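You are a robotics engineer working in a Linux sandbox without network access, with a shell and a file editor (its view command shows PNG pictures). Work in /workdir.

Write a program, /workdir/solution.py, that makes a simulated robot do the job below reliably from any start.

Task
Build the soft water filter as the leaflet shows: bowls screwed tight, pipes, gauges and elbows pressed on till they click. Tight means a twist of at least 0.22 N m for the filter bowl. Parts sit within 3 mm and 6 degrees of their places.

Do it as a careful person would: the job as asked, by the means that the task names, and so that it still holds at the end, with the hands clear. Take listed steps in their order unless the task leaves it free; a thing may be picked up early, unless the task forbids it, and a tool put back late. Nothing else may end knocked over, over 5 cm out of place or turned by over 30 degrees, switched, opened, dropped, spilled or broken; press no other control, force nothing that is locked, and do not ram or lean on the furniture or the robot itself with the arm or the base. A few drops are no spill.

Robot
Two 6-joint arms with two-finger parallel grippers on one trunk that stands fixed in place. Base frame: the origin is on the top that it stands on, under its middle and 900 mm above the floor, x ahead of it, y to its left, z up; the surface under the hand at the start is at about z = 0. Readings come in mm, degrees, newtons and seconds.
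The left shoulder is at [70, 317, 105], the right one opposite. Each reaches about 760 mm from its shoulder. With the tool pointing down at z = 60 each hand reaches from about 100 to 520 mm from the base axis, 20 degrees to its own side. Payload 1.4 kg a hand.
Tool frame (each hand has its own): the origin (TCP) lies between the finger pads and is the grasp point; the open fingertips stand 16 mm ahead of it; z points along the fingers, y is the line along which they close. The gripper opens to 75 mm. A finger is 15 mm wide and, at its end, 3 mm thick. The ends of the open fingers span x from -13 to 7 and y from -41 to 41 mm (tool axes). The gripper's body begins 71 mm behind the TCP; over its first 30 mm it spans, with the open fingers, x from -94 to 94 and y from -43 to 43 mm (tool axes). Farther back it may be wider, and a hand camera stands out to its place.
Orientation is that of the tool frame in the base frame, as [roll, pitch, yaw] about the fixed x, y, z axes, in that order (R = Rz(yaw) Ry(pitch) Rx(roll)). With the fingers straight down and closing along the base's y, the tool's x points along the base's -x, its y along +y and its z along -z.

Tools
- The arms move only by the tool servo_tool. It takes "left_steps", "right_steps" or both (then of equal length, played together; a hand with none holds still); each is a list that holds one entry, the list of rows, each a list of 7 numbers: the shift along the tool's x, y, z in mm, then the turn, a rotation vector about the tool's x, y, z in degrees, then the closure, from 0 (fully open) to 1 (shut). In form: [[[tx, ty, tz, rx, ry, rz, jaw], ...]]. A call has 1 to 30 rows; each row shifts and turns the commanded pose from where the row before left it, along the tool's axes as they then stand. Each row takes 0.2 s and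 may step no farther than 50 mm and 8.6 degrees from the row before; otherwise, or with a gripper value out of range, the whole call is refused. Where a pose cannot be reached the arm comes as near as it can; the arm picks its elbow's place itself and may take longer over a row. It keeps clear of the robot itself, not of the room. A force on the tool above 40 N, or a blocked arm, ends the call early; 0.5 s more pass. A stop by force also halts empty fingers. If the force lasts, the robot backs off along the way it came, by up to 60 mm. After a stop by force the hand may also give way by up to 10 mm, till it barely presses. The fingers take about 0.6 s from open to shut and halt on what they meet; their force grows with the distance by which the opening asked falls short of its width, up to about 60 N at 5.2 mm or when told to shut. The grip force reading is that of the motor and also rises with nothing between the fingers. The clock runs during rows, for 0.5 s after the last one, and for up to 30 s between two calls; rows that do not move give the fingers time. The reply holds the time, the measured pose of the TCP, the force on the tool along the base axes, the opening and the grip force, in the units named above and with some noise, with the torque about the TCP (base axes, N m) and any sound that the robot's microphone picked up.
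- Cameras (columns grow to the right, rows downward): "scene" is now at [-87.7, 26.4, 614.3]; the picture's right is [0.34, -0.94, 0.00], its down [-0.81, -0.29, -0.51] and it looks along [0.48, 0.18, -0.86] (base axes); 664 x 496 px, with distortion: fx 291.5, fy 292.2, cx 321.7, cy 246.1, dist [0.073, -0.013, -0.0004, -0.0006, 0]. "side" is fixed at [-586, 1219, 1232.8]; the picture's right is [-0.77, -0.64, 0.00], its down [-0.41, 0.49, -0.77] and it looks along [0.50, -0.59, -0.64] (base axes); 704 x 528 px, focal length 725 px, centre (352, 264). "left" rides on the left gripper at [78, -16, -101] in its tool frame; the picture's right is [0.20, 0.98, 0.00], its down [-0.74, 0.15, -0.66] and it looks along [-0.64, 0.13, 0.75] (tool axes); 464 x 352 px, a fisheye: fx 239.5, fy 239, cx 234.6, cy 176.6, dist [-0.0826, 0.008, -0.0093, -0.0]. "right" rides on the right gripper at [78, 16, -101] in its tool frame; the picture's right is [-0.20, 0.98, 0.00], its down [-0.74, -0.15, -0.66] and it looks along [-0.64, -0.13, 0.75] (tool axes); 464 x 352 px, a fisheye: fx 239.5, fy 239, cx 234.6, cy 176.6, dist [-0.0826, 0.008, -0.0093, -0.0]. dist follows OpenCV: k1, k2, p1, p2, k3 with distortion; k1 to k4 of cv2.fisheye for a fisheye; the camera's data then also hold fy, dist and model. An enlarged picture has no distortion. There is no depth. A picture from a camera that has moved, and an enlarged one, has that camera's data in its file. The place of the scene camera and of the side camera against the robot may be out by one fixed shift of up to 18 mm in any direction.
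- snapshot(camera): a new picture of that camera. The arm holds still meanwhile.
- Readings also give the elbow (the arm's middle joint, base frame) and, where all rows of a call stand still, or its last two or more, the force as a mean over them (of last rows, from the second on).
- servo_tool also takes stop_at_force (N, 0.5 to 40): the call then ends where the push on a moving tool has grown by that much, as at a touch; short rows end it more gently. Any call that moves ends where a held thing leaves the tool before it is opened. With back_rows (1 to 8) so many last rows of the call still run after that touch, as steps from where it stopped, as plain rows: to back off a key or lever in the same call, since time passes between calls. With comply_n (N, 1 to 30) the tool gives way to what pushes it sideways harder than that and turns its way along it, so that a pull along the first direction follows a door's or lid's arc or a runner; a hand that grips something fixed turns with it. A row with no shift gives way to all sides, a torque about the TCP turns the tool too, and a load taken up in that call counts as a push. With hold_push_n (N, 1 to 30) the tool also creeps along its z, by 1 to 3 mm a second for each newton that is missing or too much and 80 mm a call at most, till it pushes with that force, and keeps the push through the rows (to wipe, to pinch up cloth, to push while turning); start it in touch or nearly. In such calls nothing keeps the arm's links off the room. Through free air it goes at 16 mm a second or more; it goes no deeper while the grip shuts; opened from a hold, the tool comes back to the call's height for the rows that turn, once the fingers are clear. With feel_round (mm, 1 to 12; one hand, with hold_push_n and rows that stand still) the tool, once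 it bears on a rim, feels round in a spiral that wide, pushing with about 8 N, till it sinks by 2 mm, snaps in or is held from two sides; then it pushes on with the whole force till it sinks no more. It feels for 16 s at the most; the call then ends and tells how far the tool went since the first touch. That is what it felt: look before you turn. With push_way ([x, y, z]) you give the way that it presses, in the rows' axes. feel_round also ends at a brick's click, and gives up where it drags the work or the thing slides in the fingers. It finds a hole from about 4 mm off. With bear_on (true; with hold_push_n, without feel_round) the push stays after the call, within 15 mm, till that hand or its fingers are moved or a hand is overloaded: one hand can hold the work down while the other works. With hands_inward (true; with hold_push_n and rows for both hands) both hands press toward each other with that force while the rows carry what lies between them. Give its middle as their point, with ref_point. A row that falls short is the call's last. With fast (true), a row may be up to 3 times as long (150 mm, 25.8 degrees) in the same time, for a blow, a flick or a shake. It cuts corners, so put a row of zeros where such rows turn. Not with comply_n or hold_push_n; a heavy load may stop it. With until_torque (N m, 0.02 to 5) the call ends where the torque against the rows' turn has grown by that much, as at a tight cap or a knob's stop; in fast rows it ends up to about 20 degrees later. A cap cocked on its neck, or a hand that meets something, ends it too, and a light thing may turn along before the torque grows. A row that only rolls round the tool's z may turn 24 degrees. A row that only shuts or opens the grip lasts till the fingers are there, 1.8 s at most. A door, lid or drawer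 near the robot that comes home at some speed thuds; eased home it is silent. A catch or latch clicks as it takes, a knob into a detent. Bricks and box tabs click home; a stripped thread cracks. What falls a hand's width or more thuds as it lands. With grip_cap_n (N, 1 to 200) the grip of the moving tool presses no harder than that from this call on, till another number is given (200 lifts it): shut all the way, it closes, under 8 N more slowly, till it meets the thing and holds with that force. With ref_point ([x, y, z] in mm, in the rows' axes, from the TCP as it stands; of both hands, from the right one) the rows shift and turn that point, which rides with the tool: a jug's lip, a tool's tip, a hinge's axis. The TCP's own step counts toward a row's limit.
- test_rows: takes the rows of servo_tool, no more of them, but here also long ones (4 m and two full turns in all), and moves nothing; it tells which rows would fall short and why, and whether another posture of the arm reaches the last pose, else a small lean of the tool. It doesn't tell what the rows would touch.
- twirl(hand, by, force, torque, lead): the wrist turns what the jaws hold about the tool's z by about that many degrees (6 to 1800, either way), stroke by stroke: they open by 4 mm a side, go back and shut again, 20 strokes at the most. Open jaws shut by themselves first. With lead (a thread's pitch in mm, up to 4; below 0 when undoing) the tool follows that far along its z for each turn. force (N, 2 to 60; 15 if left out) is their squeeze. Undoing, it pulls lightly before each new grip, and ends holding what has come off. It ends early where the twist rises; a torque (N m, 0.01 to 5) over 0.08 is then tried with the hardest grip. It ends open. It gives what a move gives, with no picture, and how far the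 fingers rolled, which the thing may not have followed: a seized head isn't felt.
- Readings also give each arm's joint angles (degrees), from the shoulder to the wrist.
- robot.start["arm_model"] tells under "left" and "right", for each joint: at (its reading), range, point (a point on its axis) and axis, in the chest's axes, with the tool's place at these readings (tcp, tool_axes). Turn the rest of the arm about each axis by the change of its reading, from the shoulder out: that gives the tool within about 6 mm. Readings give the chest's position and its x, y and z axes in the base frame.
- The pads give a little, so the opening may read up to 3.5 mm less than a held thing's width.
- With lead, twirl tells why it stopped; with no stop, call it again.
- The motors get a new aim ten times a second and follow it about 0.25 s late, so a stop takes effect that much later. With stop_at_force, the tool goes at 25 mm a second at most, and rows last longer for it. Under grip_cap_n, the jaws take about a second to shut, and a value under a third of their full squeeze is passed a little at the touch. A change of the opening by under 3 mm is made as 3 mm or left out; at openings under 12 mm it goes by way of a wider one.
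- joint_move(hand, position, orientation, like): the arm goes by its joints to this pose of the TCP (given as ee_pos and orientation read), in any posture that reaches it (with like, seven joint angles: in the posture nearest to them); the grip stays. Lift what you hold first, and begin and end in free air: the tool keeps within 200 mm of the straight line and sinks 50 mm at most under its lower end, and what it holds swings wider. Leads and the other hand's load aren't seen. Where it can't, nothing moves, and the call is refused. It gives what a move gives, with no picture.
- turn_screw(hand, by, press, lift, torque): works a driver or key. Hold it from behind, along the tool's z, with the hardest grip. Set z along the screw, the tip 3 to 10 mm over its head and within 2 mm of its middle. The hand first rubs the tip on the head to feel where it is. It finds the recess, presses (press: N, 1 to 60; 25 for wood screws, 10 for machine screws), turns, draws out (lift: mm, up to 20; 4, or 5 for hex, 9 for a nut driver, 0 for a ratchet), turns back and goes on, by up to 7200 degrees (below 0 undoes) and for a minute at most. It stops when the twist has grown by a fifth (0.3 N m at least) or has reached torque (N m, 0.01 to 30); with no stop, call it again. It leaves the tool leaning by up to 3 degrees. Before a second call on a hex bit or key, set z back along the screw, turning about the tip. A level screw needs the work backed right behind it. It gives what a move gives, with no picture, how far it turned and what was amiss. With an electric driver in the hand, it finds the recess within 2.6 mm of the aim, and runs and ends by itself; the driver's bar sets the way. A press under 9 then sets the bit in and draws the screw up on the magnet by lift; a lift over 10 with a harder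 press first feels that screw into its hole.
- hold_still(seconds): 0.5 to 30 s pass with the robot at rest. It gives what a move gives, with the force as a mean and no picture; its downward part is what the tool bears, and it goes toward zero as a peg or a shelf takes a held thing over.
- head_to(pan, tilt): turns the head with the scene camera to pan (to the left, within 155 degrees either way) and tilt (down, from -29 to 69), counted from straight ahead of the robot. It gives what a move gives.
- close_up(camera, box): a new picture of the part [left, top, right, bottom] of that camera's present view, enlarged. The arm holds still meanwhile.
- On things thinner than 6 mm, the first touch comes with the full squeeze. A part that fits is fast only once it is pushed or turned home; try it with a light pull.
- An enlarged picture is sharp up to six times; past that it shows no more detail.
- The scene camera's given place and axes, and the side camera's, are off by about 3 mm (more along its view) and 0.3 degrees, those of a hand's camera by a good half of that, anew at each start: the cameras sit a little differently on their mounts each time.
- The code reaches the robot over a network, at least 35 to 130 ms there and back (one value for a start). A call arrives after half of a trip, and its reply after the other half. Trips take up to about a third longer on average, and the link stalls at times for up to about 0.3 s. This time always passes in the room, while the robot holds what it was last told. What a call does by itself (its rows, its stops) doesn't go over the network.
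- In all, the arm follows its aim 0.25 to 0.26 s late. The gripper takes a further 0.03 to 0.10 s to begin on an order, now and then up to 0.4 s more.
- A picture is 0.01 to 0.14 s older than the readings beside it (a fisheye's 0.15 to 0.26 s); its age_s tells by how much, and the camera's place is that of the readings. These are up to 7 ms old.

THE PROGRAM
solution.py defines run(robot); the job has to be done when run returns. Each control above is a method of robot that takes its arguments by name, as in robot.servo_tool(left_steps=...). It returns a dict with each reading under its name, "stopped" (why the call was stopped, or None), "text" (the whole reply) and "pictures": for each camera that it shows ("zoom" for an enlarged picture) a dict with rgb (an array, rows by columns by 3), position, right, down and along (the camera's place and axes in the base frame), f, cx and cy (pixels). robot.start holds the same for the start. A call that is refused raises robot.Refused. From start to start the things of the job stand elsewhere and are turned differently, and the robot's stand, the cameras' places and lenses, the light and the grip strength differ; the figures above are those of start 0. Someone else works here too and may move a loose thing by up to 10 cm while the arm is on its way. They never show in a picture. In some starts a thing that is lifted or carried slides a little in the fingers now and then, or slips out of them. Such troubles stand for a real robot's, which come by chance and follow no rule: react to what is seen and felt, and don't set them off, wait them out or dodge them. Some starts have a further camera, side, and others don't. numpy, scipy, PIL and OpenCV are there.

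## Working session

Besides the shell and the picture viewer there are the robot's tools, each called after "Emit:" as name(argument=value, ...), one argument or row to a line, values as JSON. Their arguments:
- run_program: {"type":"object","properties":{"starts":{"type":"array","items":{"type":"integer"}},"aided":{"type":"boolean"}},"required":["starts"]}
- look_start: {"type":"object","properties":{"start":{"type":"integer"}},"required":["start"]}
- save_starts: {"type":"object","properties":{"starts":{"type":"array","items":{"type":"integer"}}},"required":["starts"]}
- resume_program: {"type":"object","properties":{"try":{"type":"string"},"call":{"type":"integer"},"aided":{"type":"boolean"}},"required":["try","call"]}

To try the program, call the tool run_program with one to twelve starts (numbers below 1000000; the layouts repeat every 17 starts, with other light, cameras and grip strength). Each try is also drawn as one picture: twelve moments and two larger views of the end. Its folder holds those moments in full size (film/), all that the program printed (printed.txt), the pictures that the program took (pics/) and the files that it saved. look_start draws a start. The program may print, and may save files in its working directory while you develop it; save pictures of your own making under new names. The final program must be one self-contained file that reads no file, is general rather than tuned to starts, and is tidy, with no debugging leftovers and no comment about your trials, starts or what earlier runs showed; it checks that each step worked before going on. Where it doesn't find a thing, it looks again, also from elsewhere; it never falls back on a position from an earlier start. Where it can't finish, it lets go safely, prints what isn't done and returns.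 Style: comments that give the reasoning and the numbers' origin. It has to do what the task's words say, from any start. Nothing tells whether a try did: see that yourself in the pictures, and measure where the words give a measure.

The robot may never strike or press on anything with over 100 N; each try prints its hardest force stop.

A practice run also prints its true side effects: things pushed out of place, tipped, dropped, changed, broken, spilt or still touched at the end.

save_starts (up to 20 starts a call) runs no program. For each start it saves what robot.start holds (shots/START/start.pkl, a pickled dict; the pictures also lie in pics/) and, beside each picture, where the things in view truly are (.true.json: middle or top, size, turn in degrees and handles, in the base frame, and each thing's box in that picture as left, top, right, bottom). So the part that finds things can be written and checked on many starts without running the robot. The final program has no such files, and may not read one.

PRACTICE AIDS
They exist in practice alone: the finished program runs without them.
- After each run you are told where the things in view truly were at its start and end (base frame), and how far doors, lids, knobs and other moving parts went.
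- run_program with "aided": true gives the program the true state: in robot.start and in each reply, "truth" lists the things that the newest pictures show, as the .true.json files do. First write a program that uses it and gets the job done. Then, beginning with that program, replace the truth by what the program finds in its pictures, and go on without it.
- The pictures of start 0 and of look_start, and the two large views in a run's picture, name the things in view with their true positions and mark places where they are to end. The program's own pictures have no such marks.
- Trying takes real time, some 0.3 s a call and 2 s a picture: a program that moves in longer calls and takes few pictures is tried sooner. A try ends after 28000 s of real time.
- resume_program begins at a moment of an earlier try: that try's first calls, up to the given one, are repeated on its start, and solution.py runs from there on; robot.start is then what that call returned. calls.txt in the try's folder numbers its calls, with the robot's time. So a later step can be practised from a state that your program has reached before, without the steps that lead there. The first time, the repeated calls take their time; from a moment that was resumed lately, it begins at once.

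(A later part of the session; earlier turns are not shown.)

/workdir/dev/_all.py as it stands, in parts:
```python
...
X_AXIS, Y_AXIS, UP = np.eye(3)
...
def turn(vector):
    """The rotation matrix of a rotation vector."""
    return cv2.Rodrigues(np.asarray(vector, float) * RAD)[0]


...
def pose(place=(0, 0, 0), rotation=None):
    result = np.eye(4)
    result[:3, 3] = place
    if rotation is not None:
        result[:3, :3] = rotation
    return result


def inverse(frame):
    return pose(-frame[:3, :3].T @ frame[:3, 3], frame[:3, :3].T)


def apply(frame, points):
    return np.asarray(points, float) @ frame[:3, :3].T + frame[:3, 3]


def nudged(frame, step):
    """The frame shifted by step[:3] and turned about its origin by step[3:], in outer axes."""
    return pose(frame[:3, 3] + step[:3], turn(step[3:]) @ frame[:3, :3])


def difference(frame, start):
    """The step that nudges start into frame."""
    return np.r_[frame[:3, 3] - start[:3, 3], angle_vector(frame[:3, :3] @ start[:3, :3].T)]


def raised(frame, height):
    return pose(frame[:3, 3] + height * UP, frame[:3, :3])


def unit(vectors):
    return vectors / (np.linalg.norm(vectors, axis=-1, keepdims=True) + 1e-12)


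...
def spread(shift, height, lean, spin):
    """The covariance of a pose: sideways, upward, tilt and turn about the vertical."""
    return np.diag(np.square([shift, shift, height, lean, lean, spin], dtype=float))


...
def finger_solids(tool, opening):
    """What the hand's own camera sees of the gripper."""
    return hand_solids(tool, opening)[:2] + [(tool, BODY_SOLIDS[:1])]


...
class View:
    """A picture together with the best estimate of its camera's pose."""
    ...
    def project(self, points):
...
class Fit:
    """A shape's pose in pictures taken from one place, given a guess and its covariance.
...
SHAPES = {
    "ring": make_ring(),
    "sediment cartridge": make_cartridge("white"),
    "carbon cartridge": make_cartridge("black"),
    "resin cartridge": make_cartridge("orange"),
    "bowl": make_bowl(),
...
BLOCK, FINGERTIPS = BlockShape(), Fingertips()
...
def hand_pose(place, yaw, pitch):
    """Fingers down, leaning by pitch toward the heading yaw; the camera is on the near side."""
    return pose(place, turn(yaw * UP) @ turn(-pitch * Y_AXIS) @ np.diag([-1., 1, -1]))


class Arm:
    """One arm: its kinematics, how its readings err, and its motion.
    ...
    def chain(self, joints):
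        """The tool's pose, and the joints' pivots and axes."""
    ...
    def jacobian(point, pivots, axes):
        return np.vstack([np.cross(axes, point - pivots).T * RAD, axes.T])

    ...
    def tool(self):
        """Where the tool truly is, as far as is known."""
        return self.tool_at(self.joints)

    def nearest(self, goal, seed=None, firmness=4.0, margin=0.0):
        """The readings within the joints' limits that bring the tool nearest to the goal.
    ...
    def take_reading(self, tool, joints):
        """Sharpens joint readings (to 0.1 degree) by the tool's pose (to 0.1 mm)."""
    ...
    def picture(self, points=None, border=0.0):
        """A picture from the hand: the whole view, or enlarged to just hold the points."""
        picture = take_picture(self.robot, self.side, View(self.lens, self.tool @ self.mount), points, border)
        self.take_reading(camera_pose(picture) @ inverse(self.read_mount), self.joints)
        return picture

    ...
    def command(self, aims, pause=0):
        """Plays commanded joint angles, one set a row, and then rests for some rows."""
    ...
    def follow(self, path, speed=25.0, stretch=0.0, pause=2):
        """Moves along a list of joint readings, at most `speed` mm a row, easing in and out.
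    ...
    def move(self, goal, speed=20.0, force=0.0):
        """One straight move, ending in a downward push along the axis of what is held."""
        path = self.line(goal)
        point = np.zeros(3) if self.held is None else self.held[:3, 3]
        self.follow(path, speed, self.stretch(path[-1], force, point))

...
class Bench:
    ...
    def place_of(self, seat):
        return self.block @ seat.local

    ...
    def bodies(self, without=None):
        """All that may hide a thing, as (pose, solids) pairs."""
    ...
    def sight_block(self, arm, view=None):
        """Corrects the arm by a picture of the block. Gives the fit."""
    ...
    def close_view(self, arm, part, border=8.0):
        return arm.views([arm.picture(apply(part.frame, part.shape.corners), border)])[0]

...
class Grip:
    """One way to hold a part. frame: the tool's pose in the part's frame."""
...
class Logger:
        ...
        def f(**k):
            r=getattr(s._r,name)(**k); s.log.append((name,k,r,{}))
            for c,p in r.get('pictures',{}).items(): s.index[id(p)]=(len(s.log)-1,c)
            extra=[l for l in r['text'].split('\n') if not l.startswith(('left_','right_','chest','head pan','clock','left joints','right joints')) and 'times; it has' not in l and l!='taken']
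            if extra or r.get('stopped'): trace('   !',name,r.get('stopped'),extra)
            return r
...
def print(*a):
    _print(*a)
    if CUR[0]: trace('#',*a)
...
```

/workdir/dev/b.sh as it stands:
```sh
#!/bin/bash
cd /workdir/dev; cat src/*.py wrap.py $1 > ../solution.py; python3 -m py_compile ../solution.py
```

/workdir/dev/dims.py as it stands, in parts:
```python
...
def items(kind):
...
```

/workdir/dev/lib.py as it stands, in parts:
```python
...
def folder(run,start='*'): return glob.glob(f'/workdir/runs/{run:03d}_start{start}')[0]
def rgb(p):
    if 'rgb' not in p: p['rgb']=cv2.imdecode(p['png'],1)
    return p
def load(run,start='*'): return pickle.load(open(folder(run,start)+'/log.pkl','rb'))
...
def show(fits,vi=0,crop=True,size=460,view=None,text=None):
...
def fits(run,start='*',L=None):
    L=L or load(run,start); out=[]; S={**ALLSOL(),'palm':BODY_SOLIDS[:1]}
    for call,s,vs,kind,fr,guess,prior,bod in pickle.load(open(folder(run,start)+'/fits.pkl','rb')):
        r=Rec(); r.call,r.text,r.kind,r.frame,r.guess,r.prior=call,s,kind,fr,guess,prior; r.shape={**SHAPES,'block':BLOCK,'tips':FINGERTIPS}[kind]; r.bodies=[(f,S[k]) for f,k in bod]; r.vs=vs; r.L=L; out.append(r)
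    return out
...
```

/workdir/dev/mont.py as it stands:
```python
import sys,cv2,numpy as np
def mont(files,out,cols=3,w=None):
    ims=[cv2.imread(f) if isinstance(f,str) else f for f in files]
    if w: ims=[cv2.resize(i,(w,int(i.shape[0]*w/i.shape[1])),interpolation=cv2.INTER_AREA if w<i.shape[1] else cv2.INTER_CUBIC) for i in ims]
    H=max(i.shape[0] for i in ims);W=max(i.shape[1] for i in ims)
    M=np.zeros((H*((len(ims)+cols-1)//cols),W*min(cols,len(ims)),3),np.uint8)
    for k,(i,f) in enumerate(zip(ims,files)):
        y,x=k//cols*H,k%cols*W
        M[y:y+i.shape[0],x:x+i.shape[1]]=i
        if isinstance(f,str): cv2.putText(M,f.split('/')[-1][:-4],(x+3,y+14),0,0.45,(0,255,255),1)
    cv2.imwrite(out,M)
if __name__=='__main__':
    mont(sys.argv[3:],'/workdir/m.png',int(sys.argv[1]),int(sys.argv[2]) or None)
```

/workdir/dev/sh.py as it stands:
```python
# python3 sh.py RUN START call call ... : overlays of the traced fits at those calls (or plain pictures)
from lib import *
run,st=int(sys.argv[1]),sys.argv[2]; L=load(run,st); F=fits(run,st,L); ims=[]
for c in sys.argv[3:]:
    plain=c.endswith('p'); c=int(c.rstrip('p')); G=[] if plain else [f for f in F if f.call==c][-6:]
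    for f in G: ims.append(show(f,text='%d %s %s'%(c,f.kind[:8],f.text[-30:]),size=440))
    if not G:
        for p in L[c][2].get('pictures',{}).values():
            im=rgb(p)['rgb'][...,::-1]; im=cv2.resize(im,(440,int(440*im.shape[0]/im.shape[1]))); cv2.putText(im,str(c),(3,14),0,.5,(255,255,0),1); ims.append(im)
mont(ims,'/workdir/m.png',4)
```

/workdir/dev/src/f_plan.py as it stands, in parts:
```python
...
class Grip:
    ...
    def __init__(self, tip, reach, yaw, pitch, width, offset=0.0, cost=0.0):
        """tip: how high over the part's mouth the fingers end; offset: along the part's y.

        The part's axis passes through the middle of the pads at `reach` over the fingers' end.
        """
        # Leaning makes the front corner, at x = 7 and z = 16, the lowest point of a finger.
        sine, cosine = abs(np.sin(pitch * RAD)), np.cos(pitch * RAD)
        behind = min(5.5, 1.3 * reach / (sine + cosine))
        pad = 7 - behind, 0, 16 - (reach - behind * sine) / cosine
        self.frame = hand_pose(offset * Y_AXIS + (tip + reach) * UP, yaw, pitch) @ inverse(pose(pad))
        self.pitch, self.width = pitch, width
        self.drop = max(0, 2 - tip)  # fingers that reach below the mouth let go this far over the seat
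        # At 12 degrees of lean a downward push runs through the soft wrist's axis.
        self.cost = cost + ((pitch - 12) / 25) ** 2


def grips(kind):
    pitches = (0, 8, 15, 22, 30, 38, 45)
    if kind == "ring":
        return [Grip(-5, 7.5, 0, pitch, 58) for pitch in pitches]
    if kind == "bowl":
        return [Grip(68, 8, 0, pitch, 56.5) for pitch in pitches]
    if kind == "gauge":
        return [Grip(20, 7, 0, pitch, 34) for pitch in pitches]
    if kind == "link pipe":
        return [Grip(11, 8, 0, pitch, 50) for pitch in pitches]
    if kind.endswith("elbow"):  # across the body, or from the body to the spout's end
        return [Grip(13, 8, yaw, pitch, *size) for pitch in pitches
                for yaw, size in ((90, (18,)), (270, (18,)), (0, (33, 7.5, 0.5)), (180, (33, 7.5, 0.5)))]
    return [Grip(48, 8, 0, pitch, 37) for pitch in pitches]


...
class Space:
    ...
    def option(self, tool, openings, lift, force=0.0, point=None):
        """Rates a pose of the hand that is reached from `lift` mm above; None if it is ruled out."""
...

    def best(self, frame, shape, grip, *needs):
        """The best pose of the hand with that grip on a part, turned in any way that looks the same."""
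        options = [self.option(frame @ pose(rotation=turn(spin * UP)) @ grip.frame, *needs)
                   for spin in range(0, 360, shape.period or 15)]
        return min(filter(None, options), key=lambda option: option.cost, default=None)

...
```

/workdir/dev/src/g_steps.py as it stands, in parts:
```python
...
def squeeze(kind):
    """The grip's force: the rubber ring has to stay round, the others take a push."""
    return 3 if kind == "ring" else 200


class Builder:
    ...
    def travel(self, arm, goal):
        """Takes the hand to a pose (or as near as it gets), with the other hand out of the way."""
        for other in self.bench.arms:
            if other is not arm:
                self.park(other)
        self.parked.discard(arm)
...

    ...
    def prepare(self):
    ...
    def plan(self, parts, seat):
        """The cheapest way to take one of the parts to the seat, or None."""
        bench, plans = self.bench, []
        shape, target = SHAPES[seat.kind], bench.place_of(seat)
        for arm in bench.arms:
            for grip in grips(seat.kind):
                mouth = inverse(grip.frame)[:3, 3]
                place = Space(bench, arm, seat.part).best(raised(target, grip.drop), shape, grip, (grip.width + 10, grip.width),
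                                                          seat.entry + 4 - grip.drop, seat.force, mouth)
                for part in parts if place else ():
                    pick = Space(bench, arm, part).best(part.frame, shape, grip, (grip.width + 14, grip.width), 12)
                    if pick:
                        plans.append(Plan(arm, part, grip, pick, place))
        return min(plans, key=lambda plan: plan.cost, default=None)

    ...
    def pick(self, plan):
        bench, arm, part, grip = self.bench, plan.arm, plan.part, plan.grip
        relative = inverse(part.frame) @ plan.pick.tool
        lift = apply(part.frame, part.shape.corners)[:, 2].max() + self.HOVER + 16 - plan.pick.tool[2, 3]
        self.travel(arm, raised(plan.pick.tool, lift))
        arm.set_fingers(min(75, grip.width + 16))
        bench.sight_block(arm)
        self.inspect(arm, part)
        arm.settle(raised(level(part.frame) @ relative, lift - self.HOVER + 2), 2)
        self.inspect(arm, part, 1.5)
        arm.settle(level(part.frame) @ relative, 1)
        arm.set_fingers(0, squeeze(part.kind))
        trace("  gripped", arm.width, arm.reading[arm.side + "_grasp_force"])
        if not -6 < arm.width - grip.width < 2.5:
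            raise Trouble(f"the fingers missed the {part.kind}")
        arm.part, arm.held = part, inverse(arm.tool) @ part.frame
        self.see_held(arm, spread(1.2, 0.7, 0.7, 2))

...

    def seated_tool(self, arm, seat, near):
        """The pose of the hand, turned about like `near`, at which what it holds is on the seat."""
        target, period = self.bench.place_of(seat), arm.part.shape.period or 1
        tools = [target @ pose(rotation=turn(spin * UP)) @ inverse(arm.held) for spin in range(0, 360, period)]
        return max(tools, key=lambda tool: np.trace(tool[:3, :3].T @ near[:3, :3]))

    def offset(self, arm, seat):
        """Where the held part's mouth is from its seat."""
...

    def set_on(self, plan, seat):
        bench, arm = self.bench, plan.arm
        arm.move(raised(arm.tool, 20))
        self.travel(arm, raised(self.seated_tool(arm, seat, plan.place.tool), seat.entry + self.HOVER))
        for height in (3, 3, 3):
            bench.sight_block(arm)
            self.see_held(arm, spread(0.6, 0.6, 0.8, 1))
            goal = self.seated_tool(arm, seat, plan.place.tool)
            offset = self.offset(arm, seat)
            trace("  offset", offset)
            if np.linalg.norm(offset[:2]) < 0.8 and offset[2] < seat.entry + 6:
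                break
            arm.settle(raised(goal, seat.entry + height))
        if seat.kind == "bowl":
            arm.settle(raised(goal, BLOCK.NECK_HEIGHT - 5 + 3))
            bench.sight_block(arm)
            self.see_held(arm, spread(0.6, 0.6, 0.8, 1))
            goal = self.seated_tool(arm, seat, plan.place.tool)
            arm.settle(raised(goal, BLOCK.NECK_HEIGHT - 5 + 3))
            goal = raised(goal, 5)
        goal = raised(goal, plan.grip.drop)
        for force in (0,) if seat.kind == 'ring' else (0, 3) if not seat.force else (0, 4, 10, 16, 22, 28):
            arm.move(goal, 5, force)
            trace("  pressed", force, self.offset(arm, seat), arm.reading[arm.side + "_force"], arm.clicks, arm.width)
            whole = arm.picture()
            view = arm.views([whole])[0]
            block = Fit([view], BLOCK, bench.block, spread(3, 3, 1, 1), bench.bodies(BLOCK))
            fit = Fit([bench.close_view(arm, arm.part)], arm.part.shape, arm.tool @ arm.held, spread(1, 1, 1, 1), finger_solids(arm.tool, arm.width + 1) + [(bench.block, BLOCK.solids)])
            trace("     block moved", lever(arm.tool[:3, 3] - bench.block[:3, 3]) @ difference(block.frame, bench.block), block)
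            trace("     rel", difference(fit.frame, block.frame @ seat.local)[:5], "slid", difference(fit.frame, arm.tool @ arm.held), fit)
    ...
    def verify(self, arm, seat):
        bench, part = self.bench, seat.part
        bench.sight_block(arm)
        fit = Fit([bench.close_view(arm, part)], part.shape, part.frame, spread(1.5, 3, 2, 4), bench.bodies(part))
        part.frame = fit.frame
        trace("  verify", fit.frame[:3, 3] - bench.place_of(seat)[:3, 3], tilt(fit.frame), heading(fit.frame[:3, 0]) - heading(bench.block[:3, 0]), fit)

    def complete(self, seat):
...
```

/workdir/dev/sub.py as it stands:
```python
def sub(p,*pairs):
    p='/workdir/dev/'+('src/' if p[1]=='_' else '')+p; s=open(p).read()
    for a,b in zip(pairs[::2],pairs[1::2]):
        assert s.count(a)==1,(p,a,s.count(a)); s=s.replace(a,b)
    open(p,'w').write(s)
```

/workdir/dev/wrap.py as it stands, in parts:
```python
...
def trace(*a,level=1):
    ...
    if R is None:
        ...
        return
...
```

View /workdir/m.png

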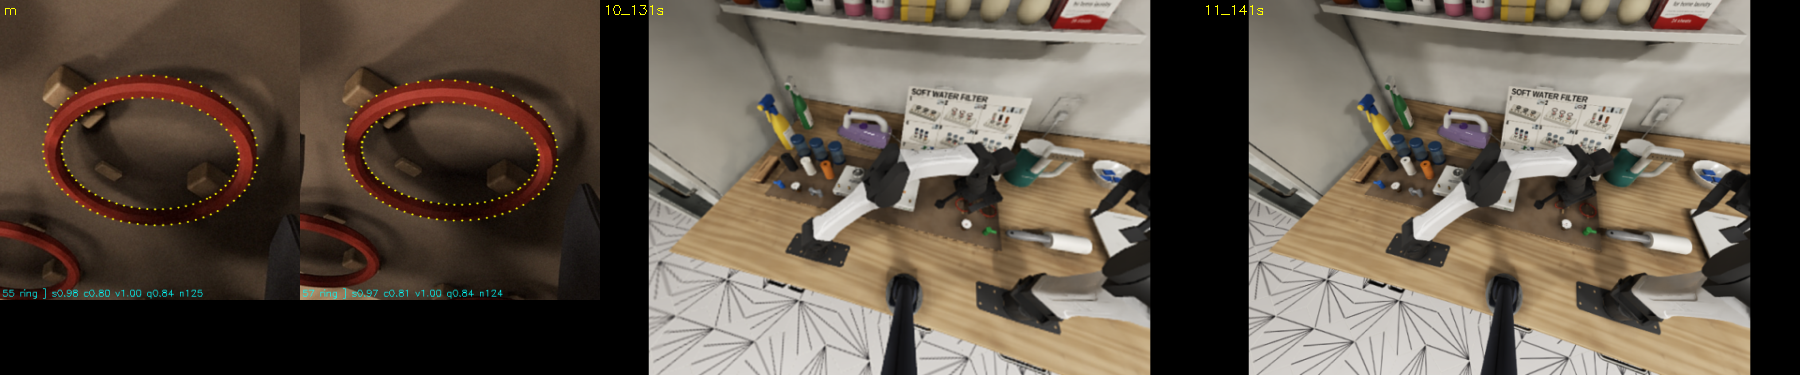

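```bash
cd /workdir/dev && cat > t14.py <<'E'
from lib import *
def lags(run,st,side):
    L=load(run,st)
    class Rb: pass
    R=Rb(); R.start=L[0][2]; a=Arm(R,side); cmd=a.rest_tool.copy(); cj=a.joints.copy(); out=[]; q=a.joints.copy()
    for i,(n,k,r,_) in enumerate(L):
        if n=='servo_tool' and side+'_steps' in k:
            c0=cj.copy(); 
            for row in k[side+'_steps'][0]:
                cmd=cmd@pose(row[:3],turn(row[3:6])); cj=a.nearest(cmd,cj)
            ro,pi,ya=r[side+'_orientation']; T=pose(r[side+'_ee_pos'],turn(ya*UP)@turn(pi*Y_AXIS)@turn(ro*X_AXIS))
            a.take_reading(T,np.array(r[side+'_joint angles'])[a.JOINTS])
            if r['stopped']: cmd=T; cj=a.joints.copy()
            out.append((i,cj-c0,a.joints-q,cj-a.joints,len(k[side+'_steps'][0]))); q=a.joints.copy()
    return out
if __name__=='__main__':
    np.set_printoptions(precision=2,formatter={'float':lambda x:'%6.2f'%x})
    for i,dc,dq,lag,n in lags(int(sys.argv[1]),sys.argv[2],sys.argv[3]):
        if int(sys.argv[4])<=i<=int(sys.argv[5]): print(i,n,'dcmd',dc,'dq',dq,'lag',lag)
E
python3 t14.py 12 3 left 24 64
```

```text
25 18 dcmd [ 57.63   2.76   3.31 -14.07   0.84  -0.41] dq [ 57.87   3.03   3.25 -14.06   0.58   0.24] lag [  0.10  -0.58   0.49  -0.42   0.14  -0.30]
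28 13 dcmd [ -1.06   7.03  -1.37   2.84   5.04  35.99] dq [ -0.71   7.01  -1.45   2.96   4.90  35.34] lag [ -0.25  -0.55   0.57  -0.54   0.28   0.35]
30 21 dcmd [  2.52  -0.37   2.88  -2.62 -14.18 -67.39] dq [  2.08  -0.49   2.85  -2.54 -13.50 -66.92] lag [  0.20  -0.43   0.60  -0.62  -0.40  -0.12]
32 13 dcmd [ -1.17 -21.45  21.88 -25.53   7.87  34.04] dq [ -0.91 -21.72  22.04 -25.51   6.90  33.29] lag [ -0.07  -0.15   0.44  -0.64   0.57   0.64]
34 22 dcmd [-58.40  12.79 -28.13  39.52  -0.85  -0.55] dq [-58.18  12.10 -27.09  38.49   0.04  -0.05] lag [ -0.29   0.53  -0.60   0.40  -0.32   0.14]
38 8 dcmd [-12.35  15.78 -10.02  -4.48  -0.28  -0.77] dq [-12.37  16.68 -10.87  -3.89  -0.29  -0.64] lag [ -0.27  -0.37   0.25  -0.19  -0.30   0.01]
40 8 dcmd [ 12.98 -16.85  11.16   3.62   0.84   0.98] dq [ 12.20 -16.76  10.70   4.03   0.17   0.56] lag [  0.51  -0.47   0.71  -0.60   0.36   0.42]
44 12 dcmd [ 33.40  -3.13   7.12  -2.12  -0.90   0.42] dq [ 33.80  -3.11   7.27  -2.22  -0.59   0.79] lag [  0.11  -0.48   0.56  -0.51   0.05   0.06]
46 16 dcmd [ 50.90  24.90 -24.38  -0.82   0.75  -1.04] dq [ 50.85  23.78 -23.11  -1.35   0.50  -0.64] lag [  0.16   0.64  -0.71   0.02   0.31  -0.35]
48 30 dcmd [-94.29  -8.83  10.15   2.30   5.85  35.38] dq [-93.99  -9.07  10.55   2.06   5.69  34.30] lag [ -0.14   0.88  -1.11   0.26   0.46   0.73]
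49 7 dcmd [ -4.74   4.85  -5.16   0.14   0.46   2.79] dq [ -4.80   5.51  -5.84   0.32   0.47   2.95] lag [ -0.08   0.23  -0.43   0.09   0.46   0.58]
51 30 dcmd [ 96.49  14.89 -18.75  -5.06  -6.00 -30.04] dq [ 96.30  14.15 -18.09  -4.88  -5.20 -28.98] lag [  0.11   0.97  -1.10  -0.10  -0.34  -0.48]
52 20 dcmd [ 11.48  30.03 -17.06 -18.42  -1.57  -9.83] dq [ 11.65  29.92 -17.83 -18.56  -1.88 -10.26] lag [ -0.05   1.09  -0.33   0.04  -0.03  -0.04]
53 4 dcmd [ -0.00   0.00  -0.00   0.00  -0.00  -0.00] dq [  0.01  -0.01   0.01   0.00   0.00   0.01] lag [ -0.06   1.09  -0.33   0.04  -0.03  -0.05]
56 4 dcmd [ -0.23  -0.15   2.67  -2.94   0.70   0.94] dq [ -0.15   0.49   1.71  -2.20   0.21   0.51] lag [ -0.14   0.45   0.63  -0.70   0.45   0.38]
58 4 dcmd [ -0.25  -1.04   2.42  -2.41  -0.17  -0.86] dq [ -0.16  -0.18   2.58  -2.31  -0.14  -0.14] lag [ -0.23  -0.41   0.47  -0.80   0.42  -0.34]
59 3 dcmd [  0.31   1.04  -1.09   0.01   0.14   0.40] dq [  0.11   0.03   0.06  -0.13   0.00   0.01] lag [ -0.04   0.61  -0.69  -0.66   0.56   0.05]
60 3 dcmd [ -0.29  -0.08  -0.03   0.00   0.00  -0.02] dq [ -0.13   0.07  -0.72  -0.07  -0.00  -0.02] lag [ -0.20   0.46   0.01  -0.59   0.56   0.05]
61 3 dcmd [  0.33  -0.35   1.12   0.00   0.00   0.07] dq [  0.18  -0.03   0.85  -1.01   0.02   0.06] lag [ -0.05   0.14   0.28   0.42   0.54   0.06]
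62 3 dcmd [ -0.35   0.16  -1.12   0.88   0.00  -0.21] dq [ -0.19  -0.08  -0.33   1.07   0.27  -0.08] lag [ -0.22   0.38  -0.51   0.23   0.27  -0.07]
63 4 dcmd [  0.00  -0.00   0.00  -0.00   0.00   0.00] dq [ -0.12  -0.02  -0.05  -0.13   0.84  -0.08] lag [ -0.10   0.40  -0.47   0.36  -0.57   0.01]
```

```bash
cd /workdir/dev && cat > x1.py <<'E'
def main(R):
    def st(w,**k):
        r=R.servo_tool(left_steps=[[[0,0,0,0,0,0,1-w/75]]*3],**k); print(w,r['left_width'],r['left_grasp_force'],r['left_ee_pos'],r['left_force']); R.close_up(camera='left',box=[140,70,330,215])
    for w in (62,58,55,50,40): st(w)
E
./b.sh x1.py; sed -n '60,66p' ../runs/012_start3/calls.txt | cut -c1-150
```

```text
60 134.9 s servo_tool
61 136.0 s servo_tool
62 137.2 s servo_tool
63 141.2 s servo_tool
```

Emit:
resume_program(
  try="012_start3",
  call=62,
)

```text
start 3: the program ran to its end; ended at 145 s after 10 calls; force stops 0; side effects: cf seal0 is still touched; picture: runs/013_start3/film.png
truly, at the start (base frame, mm): filter block middle [335.0, 180.0, 35.0], turned -90.0 degrees; sealing ring middle [340.0, -155.0, 19.0], turned -90.0 degrees; sediment cartridge middle [350.0, 480.0, 47.0], turned -90.0 degrees; sealing ring middle [340.0, -240.0, 19.0], turned -90.0 degrees; carbon cartridge middle [350.0, 565.0, 47.0], turned -90.0 degrees; sealing ring middle [440.0, -240.0, 19.0], turned -90.0 degrees; resin cartridge middle [350.0, 395.0, 47.0], turned -90.0 degrees; filter bowl middle [445.0, 395.0, 55.0], turned -90.0 degrees; filter bowl middle [445.0, 480.0, 55.0], turned -90.0 degrees; filter bowl middle [445.0, 565.0, 55.0], turned -90.0 degrees; inlet elbow middle [250.0, 558.0, 26.0], turned -90.0 degrees; outlet elbow middle [250.0, -238.0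, 26.0], turned -90.0 degrees; pressure gauge middle [250.0, 480.0, 27.0], turned -90.0 degrees; link pipe middle [250.0, 402.0, 25.0], turned -90.0 degrees; pressure gauge middle [250.0, -160.0, 27.0], turned -90.0 degrees; link pipe middle [440.0, -150.0, 25.0], turned -90.0 degrees
truly, at the end (base frame, mm): filter block middle [335.0, 180.0, 35.0], turned -90.0 degrees; sealing ring middle [341.0, -155.0, 19.0], turned -90.0 degrees; sediment cartridge middle [350.0, 480.0, 47.0], turned -90.0 degrees; sealing ring middle [340.0, -240.0, 19.0], turned -90.0 degrees; carbon cartridge middle [350.0, 565.0, 47.0], turned -90.0 degrees; sealing ring middle [440.0, -240.0, 19.0], turned -90.0 degrees; resin cartridge middle [350.0, 395.0, 47.0], turned -90.0 degrees; filter bowl middle [445.0, 395.0, 55.0], turned -90.0 degrees; filter bowl middle [445.0, 480.0, 55.0], turned -90.0 degrees; filter bowl middle [445.0, 565.0, 55.0], turned -90.0 degrees; inlet elbow middle [250.0, 557.0, 26.0], turned -90.0 degrees; outlet elbow middle [250.0, -238.0, 26.0], turned -90.0 degrees; pressure gauge middle [250.0, 480.0, 27.0], turned -90.0 degrees; link pipe middle [250.0, 402.0, 25.0], turned -90.0 degrees; pressure gauge middle [250.0, -160.0, 27.0], turned -90.0 degrees; link pipe middle [440.0, -150.0, 25.0], turned -90.0 degrees
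62 62.1 0.1 [335.6, -159.4, 36.3] [0.9, -0.9, 0.6]
58 58.0 0.3 [334.7, -158.0, 36.2] [-1.9, 2.2, 0.1]
55 55.2 0.5 [334.8, -158.0, 36.4] [-1.5, 1.5, -0.3]
50 49.9 0.1 [334.8, -158.1, 36.4] [-1.3, 1.2, 0.3]
40 40.0 0.0 [335.4, -158.4, 36.9] [-1.0, 1.0, 0.2]
cpu 0
```

```bash
cd /workdir/dev && python3 sh.py 13 3 2p 4p 6p 8p 10p
```

```text
(no output)
```

View /workdir/m.png

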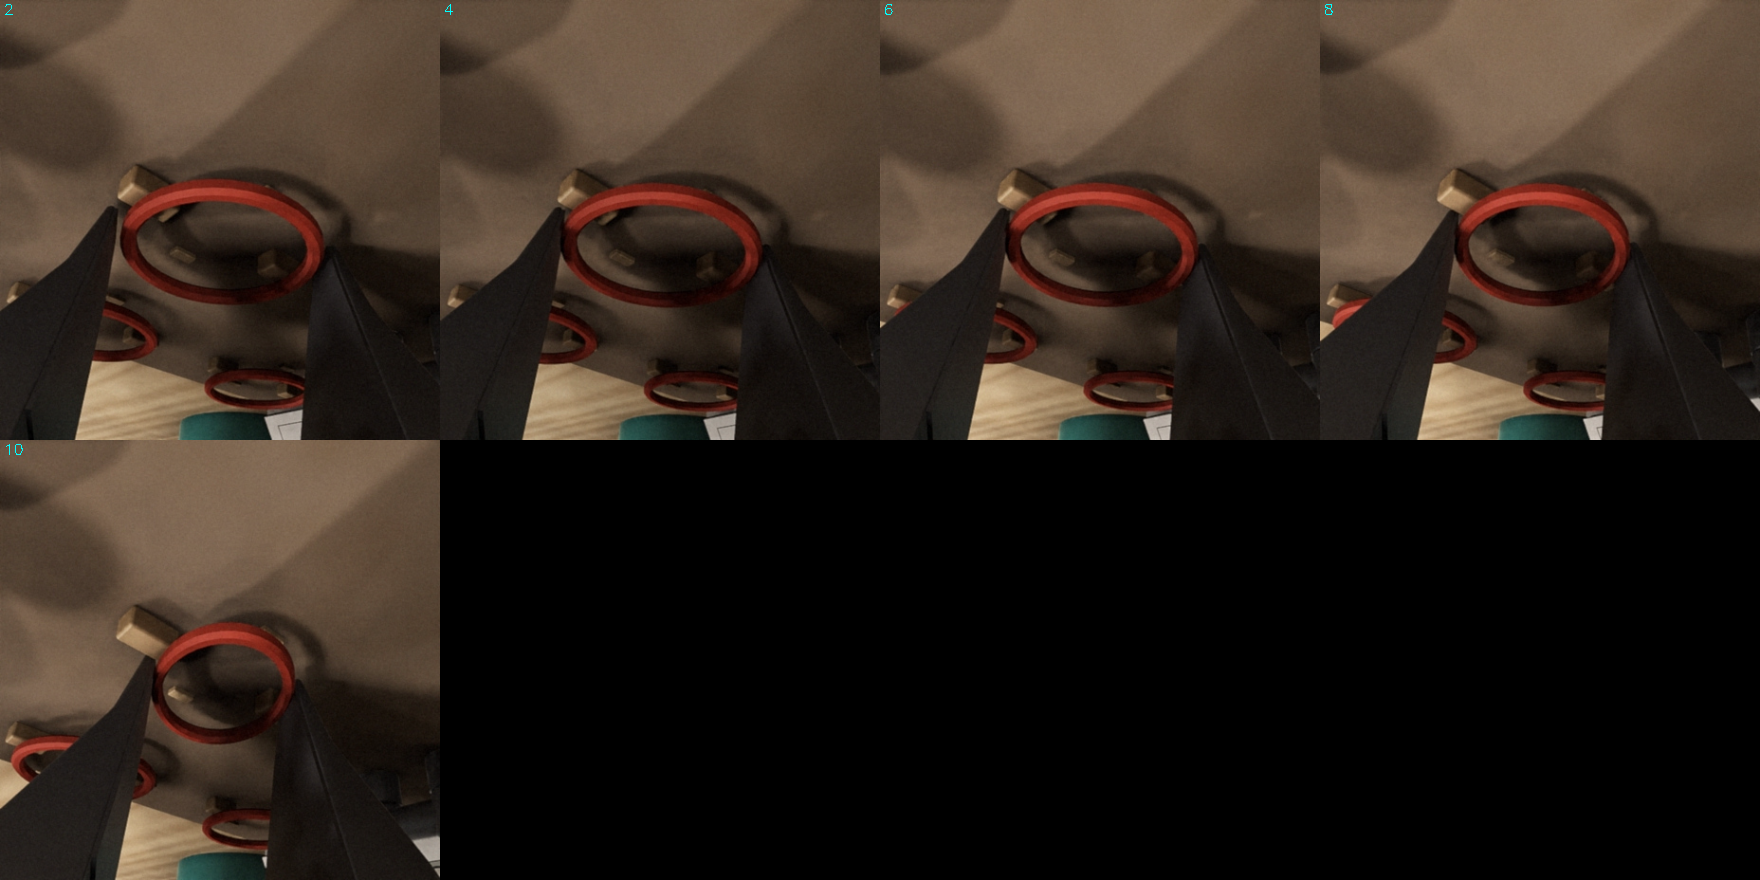

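```bash
cd /workdir/dev && cat > t15.py <<'E'
from lib import *
L0=load(12,3); F=fits(12,3,L0)
class Rb: pass
R=Rb(); R.start=L0[0][2]; a=Arm(R,'left')
m=[f for f in F if f.kind=='tips'][-1]; print(m.text); mount=inverse(m.frame)@a.read_mount
L=load(13,3); ims=[]
for c,w in((2,62),(4,58)):
    p=rgb(L[c][2]['pictures']['zoom']); v=View(p,mount)
    g=inverse(Grip(-5,7.5,0,22,58).frame); f=Fit([v],SHAPES['ring'],g,spread(2,2,2,2),finger_solids(np.eye(4),w)); print(f,g[:3,3],f.frame[:3,3],difference(f.frame,g))
    print(apply(inverse(f.frame),[(7,w/2,16),(7,-w/2,16)])); ims.append(show(f))
    for s in(1,-1):
        for q in((7,s*w/2,16),(-3,s*w/2,16)): print(v.project(np.array(q,float)))
E
python3 t15.py
```

```text
  mount [-0.6  0.1  0.2] s1.00 c0.90 v1.00 q0.93 n68
s0.93 c0.81 v1.00 q0.81 n119 [ 2.4  0.  12.5] [ 2.7 -0.1 12.3] [ 0.3 -0.1 -0.2  0.4 -0.3 -0.2]
[[ -2.6  31.2  -4.8]
 [ -2.6 -30.8  -5.2]]
[343.7 257.3]
[331.9 284.8]
[124.1 218.3]
[121.8 249.3]
s0.97 c0.74 v0.90 q0.79 n111 [ 2.4  0.  12.5] [ 1.2 -0.1 12.8] [-1.2 -0.1  0.3  0.5 -0.7 -0.2]
[[ -4.2  29.1  -4.8]
 [ -4.2 -28.9  -5.4]]
[337.  256.1]
[325.5 283.7]
[131.6 219.7]
[129.  250.5]
```

```bash
cd /workdir/dev && cat > x2.py <<'E'
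def main(R):
    a=Arm(R,'left'); rng=np.random.default_rng(1); out=[]
    a.move(raised(a.tool,60)); G=hand_pose((350,180,150),-25,18); a.follow([a.nearest(G)]); J0=a.joints.copy()
    for rep in range(60):
        mode=rep%3; g=J0+rng.normal(0,1.2,6); a.follow([g],12); out.append((mode,0,a.joints-g,a.lag.copy(),np.zeros(6)))
        for k in range(1,5):
            e=g-a.joints; l0=a.lag.copy()
            if mode==0: a.follow([g],12)
            else:
                act=np.abs(e)>0.1
                aim=np.where(act,g+np.sign(e)*a.FRICTION*(1 if mode==1 else .7),a.joints+a.lag*(1 if mode==1 else .3)); c0=a.joints+a.lag
                a.command([c0+(aim-c0)*s for s in (.4,.65,.8,.9,1)],2)
            out.append((mode,k,a.joints-g,a.lag.copy(),l0))
    pickle.dump(out,open('out.pkl','wb'))
E
./b.sh x2.py
```

```text
(no output)
```

Emit:
run_program(
  starts=[3],
)

```text
start 3: the program ran to its end; ended at 509 s after 302 calls; force stops 0; side effects: none; picture: runs/014_start3/film.png
truly, at the start (base frame, mm): filter block middle [335.0, 180.0, 35.0], turned -90.0 degrees; sealing ring middle [340.0, -155.0, 19.0], turned -90.0 degrees; sediment cartridge middle [350.0, 480.0, 47.0], turned -90.0 degrees; sealing ring middle [340.0, -240.0, 19.0], turned -90.0 degrees; carbon cartridge middle [350.0, 565.0, 47.0], turned -90.0 degrees; sealing ring middle [440.0, -240.0, 19.0], turned -90.0 degrees; resin cartridge middle [350.0, 395.0, 47.0], turned -90.0 degrees; filter bowl middle [445.0, 395.0, 55.0], turned -90.0 degrees; filter bowl middle [445.0, 480.0, 55.0], turned -90.0 degrees; filter bowl middle [445.0, 565.0, 55.0], turned -90.0 degrees; inlet elbow middle [250.0, 558.0, 26.0], turned -90.0 degrees; outlet elbow middle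 [250.0, -238.0, 26.0], turned -90.0 degrees; pressure gauge middle [250.0, 480.0, 27.0], turned -90.0 degrees; link pipe middle [250.0, 402.0, 25.0], turned -90.0 degrees; pressure gauge middle [250.0, -160.0, 27.0], turned -90.0 degrees; link pipe middle [440.0, -150.0, 25.0], turned -90.0 degrees
truly, at the end (base frame, mm): filter block middle [335.0, 180.0, 35.0], turned -90.0 degrees; sealing ring middle [340.0, -155.0, 19.0], turned -90.0 degrees; sediment cartridge middle [350.0, 480.0, 47.0], turned -90.0 degrees; sealing ring middle [340.0, -240.0, 19.0], turned -90.0 degrees; carbon cartridge middle [350.0, 565.0, 47.0], turned -90.0 degrees; sealing ring middle [440.0, -240.0, 19.0], turned -90.0 degrees; resin cartridge middle [350.0, 395.0, 47.0], turned -90.0 degrees; filter bowl middle [445.0, 395.0, 55.0], turned -90.0 degrees; filter bowl middle [445.0, 480.0, 55.0], turned -90.0 degrees; filter bowl middle [445.0, 565.0, 55.0], turned -90.0 degrees; inlet elbow middle [250.0, 558.0, 26.0], turned -90.0 degrees; outlet elbow middle [250.0, -238.0, 26.0], turned -90.0 degrees; pressure gauge middle [250.0, 480.0, 27.0], turned -90.0 degrees; link pipe middle [250.0, 402.0, 25.0], turned -90.0 degrees; pressure gauge middle [250.0, -160.0, 27.0], turned -90.0 degrees; link pipe middle [440.0, -150.0, 25.0], turned -90.0 degrees
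cpu 2
```

```bash
cd /workdir/dev && cat > t16.py <<'E'
from lib import *
o=pickle.load(open(folder(int(sys.argv[1]))+'/out.pkl','rb'))
np.set_printoptions(precision=2,formatter={'float':lambda x:'%6.2f'%x})
class Rb: pass
R=Rb(); R.start=load(int(sys.argv[1]))[0][2]; a=Arm(R,'left'); J=a.nearest(hand_pose((350,180,150),-25,18)); T,p,ax=a.chain(J); S=a.jacobian(apply(T,(0,0,25)),p,ax); print(S[:3])
for m in sorted(set(x[0] for x in o)):
    for k in sorted(set(x[1] for x in o)):
        E=np.array([x[2] for x in o if x[0]==m and x[1]==k]); 
        if len(E): d=np.linalg.norm((E@S.T)[:,:2],axis=1); print(m,k,np.sqrt((E**2).mean(0)),'xy rms %.2f med %.2f'%(np.sqrt((d**2).mean()),np.median(d)))
for x in o[:15]: print(x[0],x[1],x[2],x[3])
E
python3 t16.py 14
```

```text
[[ -2.15   0.34  -3.91  -4.29   1.28  -0.33]
 [ -5.18  -0.14   1.61   1.77   3.09  -0.70]
 [ -0.00  -5.26  -5.08  -0.70  -0.01  -0.00]]
0 0 [  0.09   0.21   0.15   0.20   0.12   0.19] xy rms 1.23 med 1.03
0 1 [  0.12   0.15   0.09   0.16   0.09   0.10] xy rms 1.09 med 0.92
0 2 [  0.12   0.11   0.08   0.11   0.08   0.09] xy rms 0.87 med 0.89
0 3 [  0.13   0.11   0.05   0.08   0.06   0.08] xy rms 0.85 med 0.77
0 4 [  0.11   0.09   0.05   0.11   0.05   0.08] xy rms 0.80 med 0.68
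1 0 [  0.12   0.26   0.15   0.18   0.14   0.16] xy rms 1.05 med 0.81
1 1 [  0.12   0.15   0.19   0.27   0.11   0.19] xy rms 1.16 med 0.74
1 2 [  0.10   0.11   0.15   0.19   0.11   0.14] xy rms 1.08 med 0.91
1 3 [  0.14   0.10   0.19   0.17   0.11   0.16] xy rms 1.28 med 1.01
1 4 [  0.12   0.09   0.20   0.23   0.13   0.16] xy rms 0.98 med 0.71
2 0 [  0.11   0.27   0.18   0.22   0.13   0.14] xy rms 1.11 med 0.89
2 1 [  0.08   0.22   0.15   0.13   0.10   0.11] xy rms 0.91 med 0.80
2 2 [  0.07   0.19   0.11   0.13   0.07   0.12] xy rms 0.93 med 0.72
2 3 [  0.09   0.18   0.10   0.09   0.09   0.11] xy rms 0.73 med 0.54
2 4 [  0.08   0.18   0.11   0.10   0.07   0.09] xy rms 0.75 med 0.73
0 0 [  0.04   0.04   0.01   0.03  -0.19   0.08] [  0.22   0.48   0.55  -0.47   0.61   0.28]
0 1 [ -0.16   0.01  -0.06  -0.01  -0.04  -0.01] [  0.05  -0.23   0.02  -0.14   0.46  -0.29]
0 2 [  0.21   0.07  -0.08   0.02   0.01   0.06] [  0.05  -0.14   0.40   0.01   0.15  -0.03]
0 3 [ -0.12   0.07  -0.04   0.00  -0.04  -0.06] [ -0.14  -0.45   0.49  -0.10  -0.01  -0.15]
0 4 [  0.13   0.04  -0.07   0.05  -0.04  -0.02] [  0.13  -0.41   0.28  -0.06   0.19   0.24]
1 0 [  0.01   0.22  -0.06   0.16   0.03   0.06] [ -0.27  -0.74   0.62   0.28  -0.45   0.30]
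1 1 [  0.01  -0.14   0.24  -0.41   0.01   0.35] [ -0.27  -0.38   0.32  -0.03  -0.43   0.01]
1 2 [ -0.09   0.05   0.04   0.09  -0.09  -0.04] [ -0.17   0.47  -0.60   0.35  -0.33  -0.32]
1 3 [ -0.09   0.03   0.04   0.06  -0.10  -0.04] [ -0.17   0.49  -0.60   0.38  -0.32  -0.32]
1 4 [ -0.10   0.04   0.03   0.05  -0.10  -0.05] [ -0.16   0.48  -0.59   0.39  -0.32  -0.31]
2 0 [ -0.19   0.24   0.09   0.15   0.00  -0.19] [ -0.07  -0.76  -0.65   0.29   0.42  -0.17]
2 1 [  0.14   0.28   0.03   0.14   0.02  -0.07] [  0.04  -0.65  -0.14  -0.45   0.10   0.32]
2 2 [  0.02   0.17   0.10  -0.01   0.01  -0.11] [ -0.20  -0.54  -0.11  -0.30   0.05   0.13]
2 3 [  0.03   0.18   0.09  -0.01  -0.02   0.09] [ -0.07  -0.54  -0.03  -0.09   0.04   0.16]
2 4 [  0.02   0.16   0.07   0.02  -0.02   0.08] [ -0.01  -0.52   0.02  -0.05   0.01   0.06]
```

```bash
cd /workdir/dev && head -3 ../runs/013_start3/calls.txt; tail -3 ../runs/013_start3/calls.txt; ls ../runs/013_start3 ../runs/013_start3/pics | head -30; du -sh ../runs; df -h /workdir | tail -1
cat >> wrap.py <<'E'
import io
def _named(): return {**{'s_'+k:v for k,v in SHAPES.items()},'BLOCK':BLOCK}
def checkpoint(B,tag,*extra):
    R=CUR[0]; ids={id(v):k for k,v in _named().items()}; ids[id(R)]='robot'; ids[id(R.start)]='start'
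    ids.update({id(v):'c_'+k for k,v in globals().items() if isinstance(v,type) and v.__module__==__name__})
    class P(pickle.Pickler):
        def persistent_id(s,o): return ids.get(id(o)) or ('img' if isinstance(o,np.ndarray) and o.size>100000 and o.ndim==3 else None)
    n=len(R.log)-1+getattr(R,'_first',0) if '_first' in R.__dict__ else len(R.log)-1
    P(open('ck_%s.pkl'%tag.replace(' ','_'),'wb')).dump((n,B,*extra)); trace('  checkpoint',tag,n)
def restore(R,run,tag):
    import glob
    class U(pickle.Unpickler):
        def persistent_load(s,k): return R if k=='robot' else R.start if k=='start' else None if k=='img' else globals()[k[2:]] if k[:2]=='c_' else _named()[k]
    o=U(open(glob.glob('/workdir/runs/%s/ck_%s.pkl'%(run,tag.replace(' ','_')))[0],'rb')).load(); R._first=o[0]; return o[1] if len(o)==2 else o[1:]
E
python3 - <<'E'
from sub import sub
sub('f_plan.py','''        self.drop = max(0, 2 - tip)  # fingers that reach below the mouth let go this far over the seat
''','''        self.over = np.eye(4)  # the part's pose in its seat's frame when it is let go
''','''def grips(kind):''','''def ring_grip(side, pitch):
    """The ring squashes at a touch, so it is pinched by its wall.

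    The inner finger then cannot pass the neck's rim. Instead the ring is tipped till its far
    side hooks behind the neck, and falls the rest of the way.
    """
    wall, tip = side * 26.75, -2
    grip = Grip(tip, 4.5, 0, pitch, 5, wall)
    grip.over = pose((0, wall, BLOCK.NECK_HEIGHT + 1.5 - tip), turn(side * 11 * X_AXIS)) @ pose(-wall * Y_AXIS)
    return grip


def grips(kind):''','[Grip(-5, 7.5, 0, pitch, 58) for pitch in pitches]','[ring_grip(side, pitch) for side in (1, -1) for pitch in pitches]',
'''    def best(self, frame, shape, grip, *needs):
        """The best pose of the hand with that grip on a part, turned in any way that looks the same."""
        options = [self.option(frame @ pose(rotation=turn(spin * UP)) @ grip.frame, *needs)''','''    def best(self, frame, shape, relative, *needs):
        """The best pose of the hand relative to a part, turned in any way that looks the same."""
        options = [self.option(frame @ pose(rotation=turn(spin * UP)) @ relative, *needs)''')
sub('g_steps.py','''best(raised(target, grip.drop), shape, grip, (grip.width + 10, grip.width),
                                                          seat.entry + 4 - grip.drop, seat.force, mouth)''','''best(
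                    target, shape, grip.over @ grip.frame, (grip.width + 10, grip.width),
                    max(12, seat.entry + 4 - grip.over[2, 3]), seat.force, mouth)''',
'shape, grip, (grip.width + 14','shape, grip.frame, (grip.width + 14',
'return 3 if kind == "ring"','return 15 if kind == "ring"',
'''        relative = inverse(part.frame) @ plan.pick.tool
''','''        part.frame, relative = plan.pick.tool @ inverse(grip.frame), grip.frame
''',
'''    def seated_tool(self, arm, seat, near):''','''    def seated_tool(self, plan, seat):''',
'''        target, period = self.bench.place_of(seat), arm.part.shape.period or 1
        tools = [target @ pose(rotation=turn(spin * UP)) @ inverse(arm.held) for spin in range(0, 360, period)]
        return max(tools, key=lambda tool: np.trace(tool[:3, :3].T @ near[:3, :3]))''','''        target, relative = self.bench.place_of(seat), plan.grip.over @ inverse(plan.arm.held)
        tools = [target @ pose(rotation=turn(spin * UP)) @ relative
                 for spin in range(0, 360, plan.part.shape.period or 1)]
        return max(tools, key=lambda tool: np.trace(tool[:3, :3].T @ plan.place.tool[:3, :3]))''')
s=open('src/g_steps.py').read()
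s=s.replace('self.seated_tool(arm, seat, plan.place.tool)','self.seated_tool(plan, seat)')
s=s.replace('''        self.travel(arm, raised(self.seated_tool(plan, seat), seat.entry + self.HOVER))
''','''        entry = 7 if seat.kind == "ring" else seat.entry
        self.travel(arm, raised(self.seated_tool(plan, seat), entry + self.HOVER))
''').replace('''            offset = self.offset(arm, seat)
''','''            offset = (arm.tool @ arm.held - goal @ arm.held)[:3, 3]
''').replace('''offset[2] < seat.entry + 6''','''offset[2] < entry + 6''').replace('raised(goal, seat.entry + height)','raised(goal, entry + height)')
s=s.replace('''        goal = raised(goal, plan.grip.drop)
''','''        if seat.kind == "ring":
            outward = unit((goal[:3, 3] - bench.place_of(seat)[:3, 3]) * (1, 1, 0))
            arm.move(nudged(goal, np.r_[-1.5 * outward, 0, 0, 0]), 5)
            trace("  lowered", self.offset(arm, seat)); arm.picture(apply(arm.tool @ arm.held, arm.part.shape.corners), 10)
            goal = nudged(goal, np.r_[2 * outward, 0, 0, 0])
''')
s=s.replace('''spread(1.5, 3, 2, 4), bench.bodies(part))''','''spread(1.5, 3, 2, 4), bench.bodies(part))''').replace('''        bench.sight_block(arm)
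        fit = Fit([bench.close_view(arm, part)]''','''        bench.sight_block(arm)
        if seat.kind == "ring": part.frame = bench.place_of(seat)
        fit = Fit([bench.close_view(arm, part)]''')
open('src/g_steps.py','w').write(s)
E
cat > e7.py <<'E'
def main(R):
    B=Builder(R); B.prepare()
    for seat in B.bench.seats:
        checkpoint(B,seat.name)
        try: B.complete(seat)
        except Trouble as t:
            print(seat.name,t); [a.picture() for a in B.bench.arms]; break
E
./b.sh e7.py
```

```text
1 2.2 s servo_tool
2 5.6 s servo_tool
3 7.8 s servo_tool
70 143.1 s close_up
71 145.1 s servo_tool
72 145.2 s close_up
../runs/013_start3:
calls.txt
film
film.png
fits.pkl
log.pkl
pics
printed.txt
solution.py
trace.txt

../runs/013_start3/pics:
082_zoom.json
082_zoom.png
084_zoom.json
084_zoom.png
086_zoom.json
086_zoom.png
088_zoom.json
088_zoom.png
090_zoom.json
090_zoom.png
649M	../runs
/dev/vda        252G  2.1G   80G   3% /
```

Emit:
run_program(
  starts=[3],
)

```text
start 3: the program ran to its end; ended at 280 s after 152 calls; force stops 0; side effects: none; picture: runs/015_start3/film.png
truly, at the start (base frame, mm): filter block middle [335.0, 180.0, 35.0], turned -90.0 degrees; sealing ring middle [340.0, -155.0, 19.0], turned -90.0 degrees; sediment cartridge middle [350.0, 480.0, 47.0], turned -90.0 degrees; sealing ring middle [340.0, -240.0, 19.0], turned -90.0 degrees; carbon cartridge middle [350.0, 565.0, 47.0], turned -90.0 degrees; sealing ring middle [440.0, -240.0, 19.0], turned -90.0 degrees; resin cartridge middle [350.0, 395.0, 47.0], turned -90.0 degrees; filter bowl middle [445.0, 395.0, 55.0], turned -90.0 degrees; filter bowl middle [445.0, 480.0, 55.0], turned -90.0 degrees; filter bowl middle [445.0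, 565.0, 55.0], turned -90.0 degrees; inlet elbow middle [250.0, 558.0, 26.0], turned -90.0 degrees; outlet elbow middle [250.0, -238.0, 26.0], turned -90.0 degrees; pressure gauge middle [250.0, 480.0, 27.0], turned -90.0 degrees; link pipe middle [250.0, 402.0, 25.0], turned -90.0 degrees; pressure gauge middle [250.0, -160.0, 27.0], turned -90.0 degrees; link pipe middle [440.0, -150.0, 25.0], turned -90.0 degrees
truly, at the end (base frame, mm): filter block middle [335.0, 180.0, 35.0], turned -90.0 degrees; sealing ring middle [368.0, 269.0, 42.0], turned -14.0 degrees; sediment cartridge middle [350.0, 480.0, 47.0], turned -90.0 degrees; sealing ring middle [367.0, 181.0, 42.0], turned -49.0 degrees; carbon cartridge middle [350.0, 565.0, 47.0], turned -90.0 degrees; sealing ring middle [368.0, 90.0, 42.0], turned 2.0 degrees; resin cartridge middle [350.0, 395.0, 47.0], turned -90.0 degrees; filter bowl middle [445.0, 395.0, 55.0], turned -90.0 degrees; filter bowl middle [445.0, 480.0, 55.0], turned -90.0 degrees; filter bowl middle [445.0, 565.0, 55.0], turned -90.0 degrees; inlet elbow middle [250.0, 558.0, 26.0], turned -90.0 degrees; outlet elbow middle [250.0, -237.0, 26.0], turned -90.0 degrees; pressure gauge middle [250.0, 480.0, 27.0], turned -90.0 degrees; link pipe middle [250.0, 402.0, 25.0], turned -90.0 degrees; pressure gauge middle [250.0, -160.0, 27.0], turned -90.0 degrees; link pipe middle [440.0, -150.0, 25.0], turned -90.0 degrees
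resin cartridge no plan
cpu 72
```

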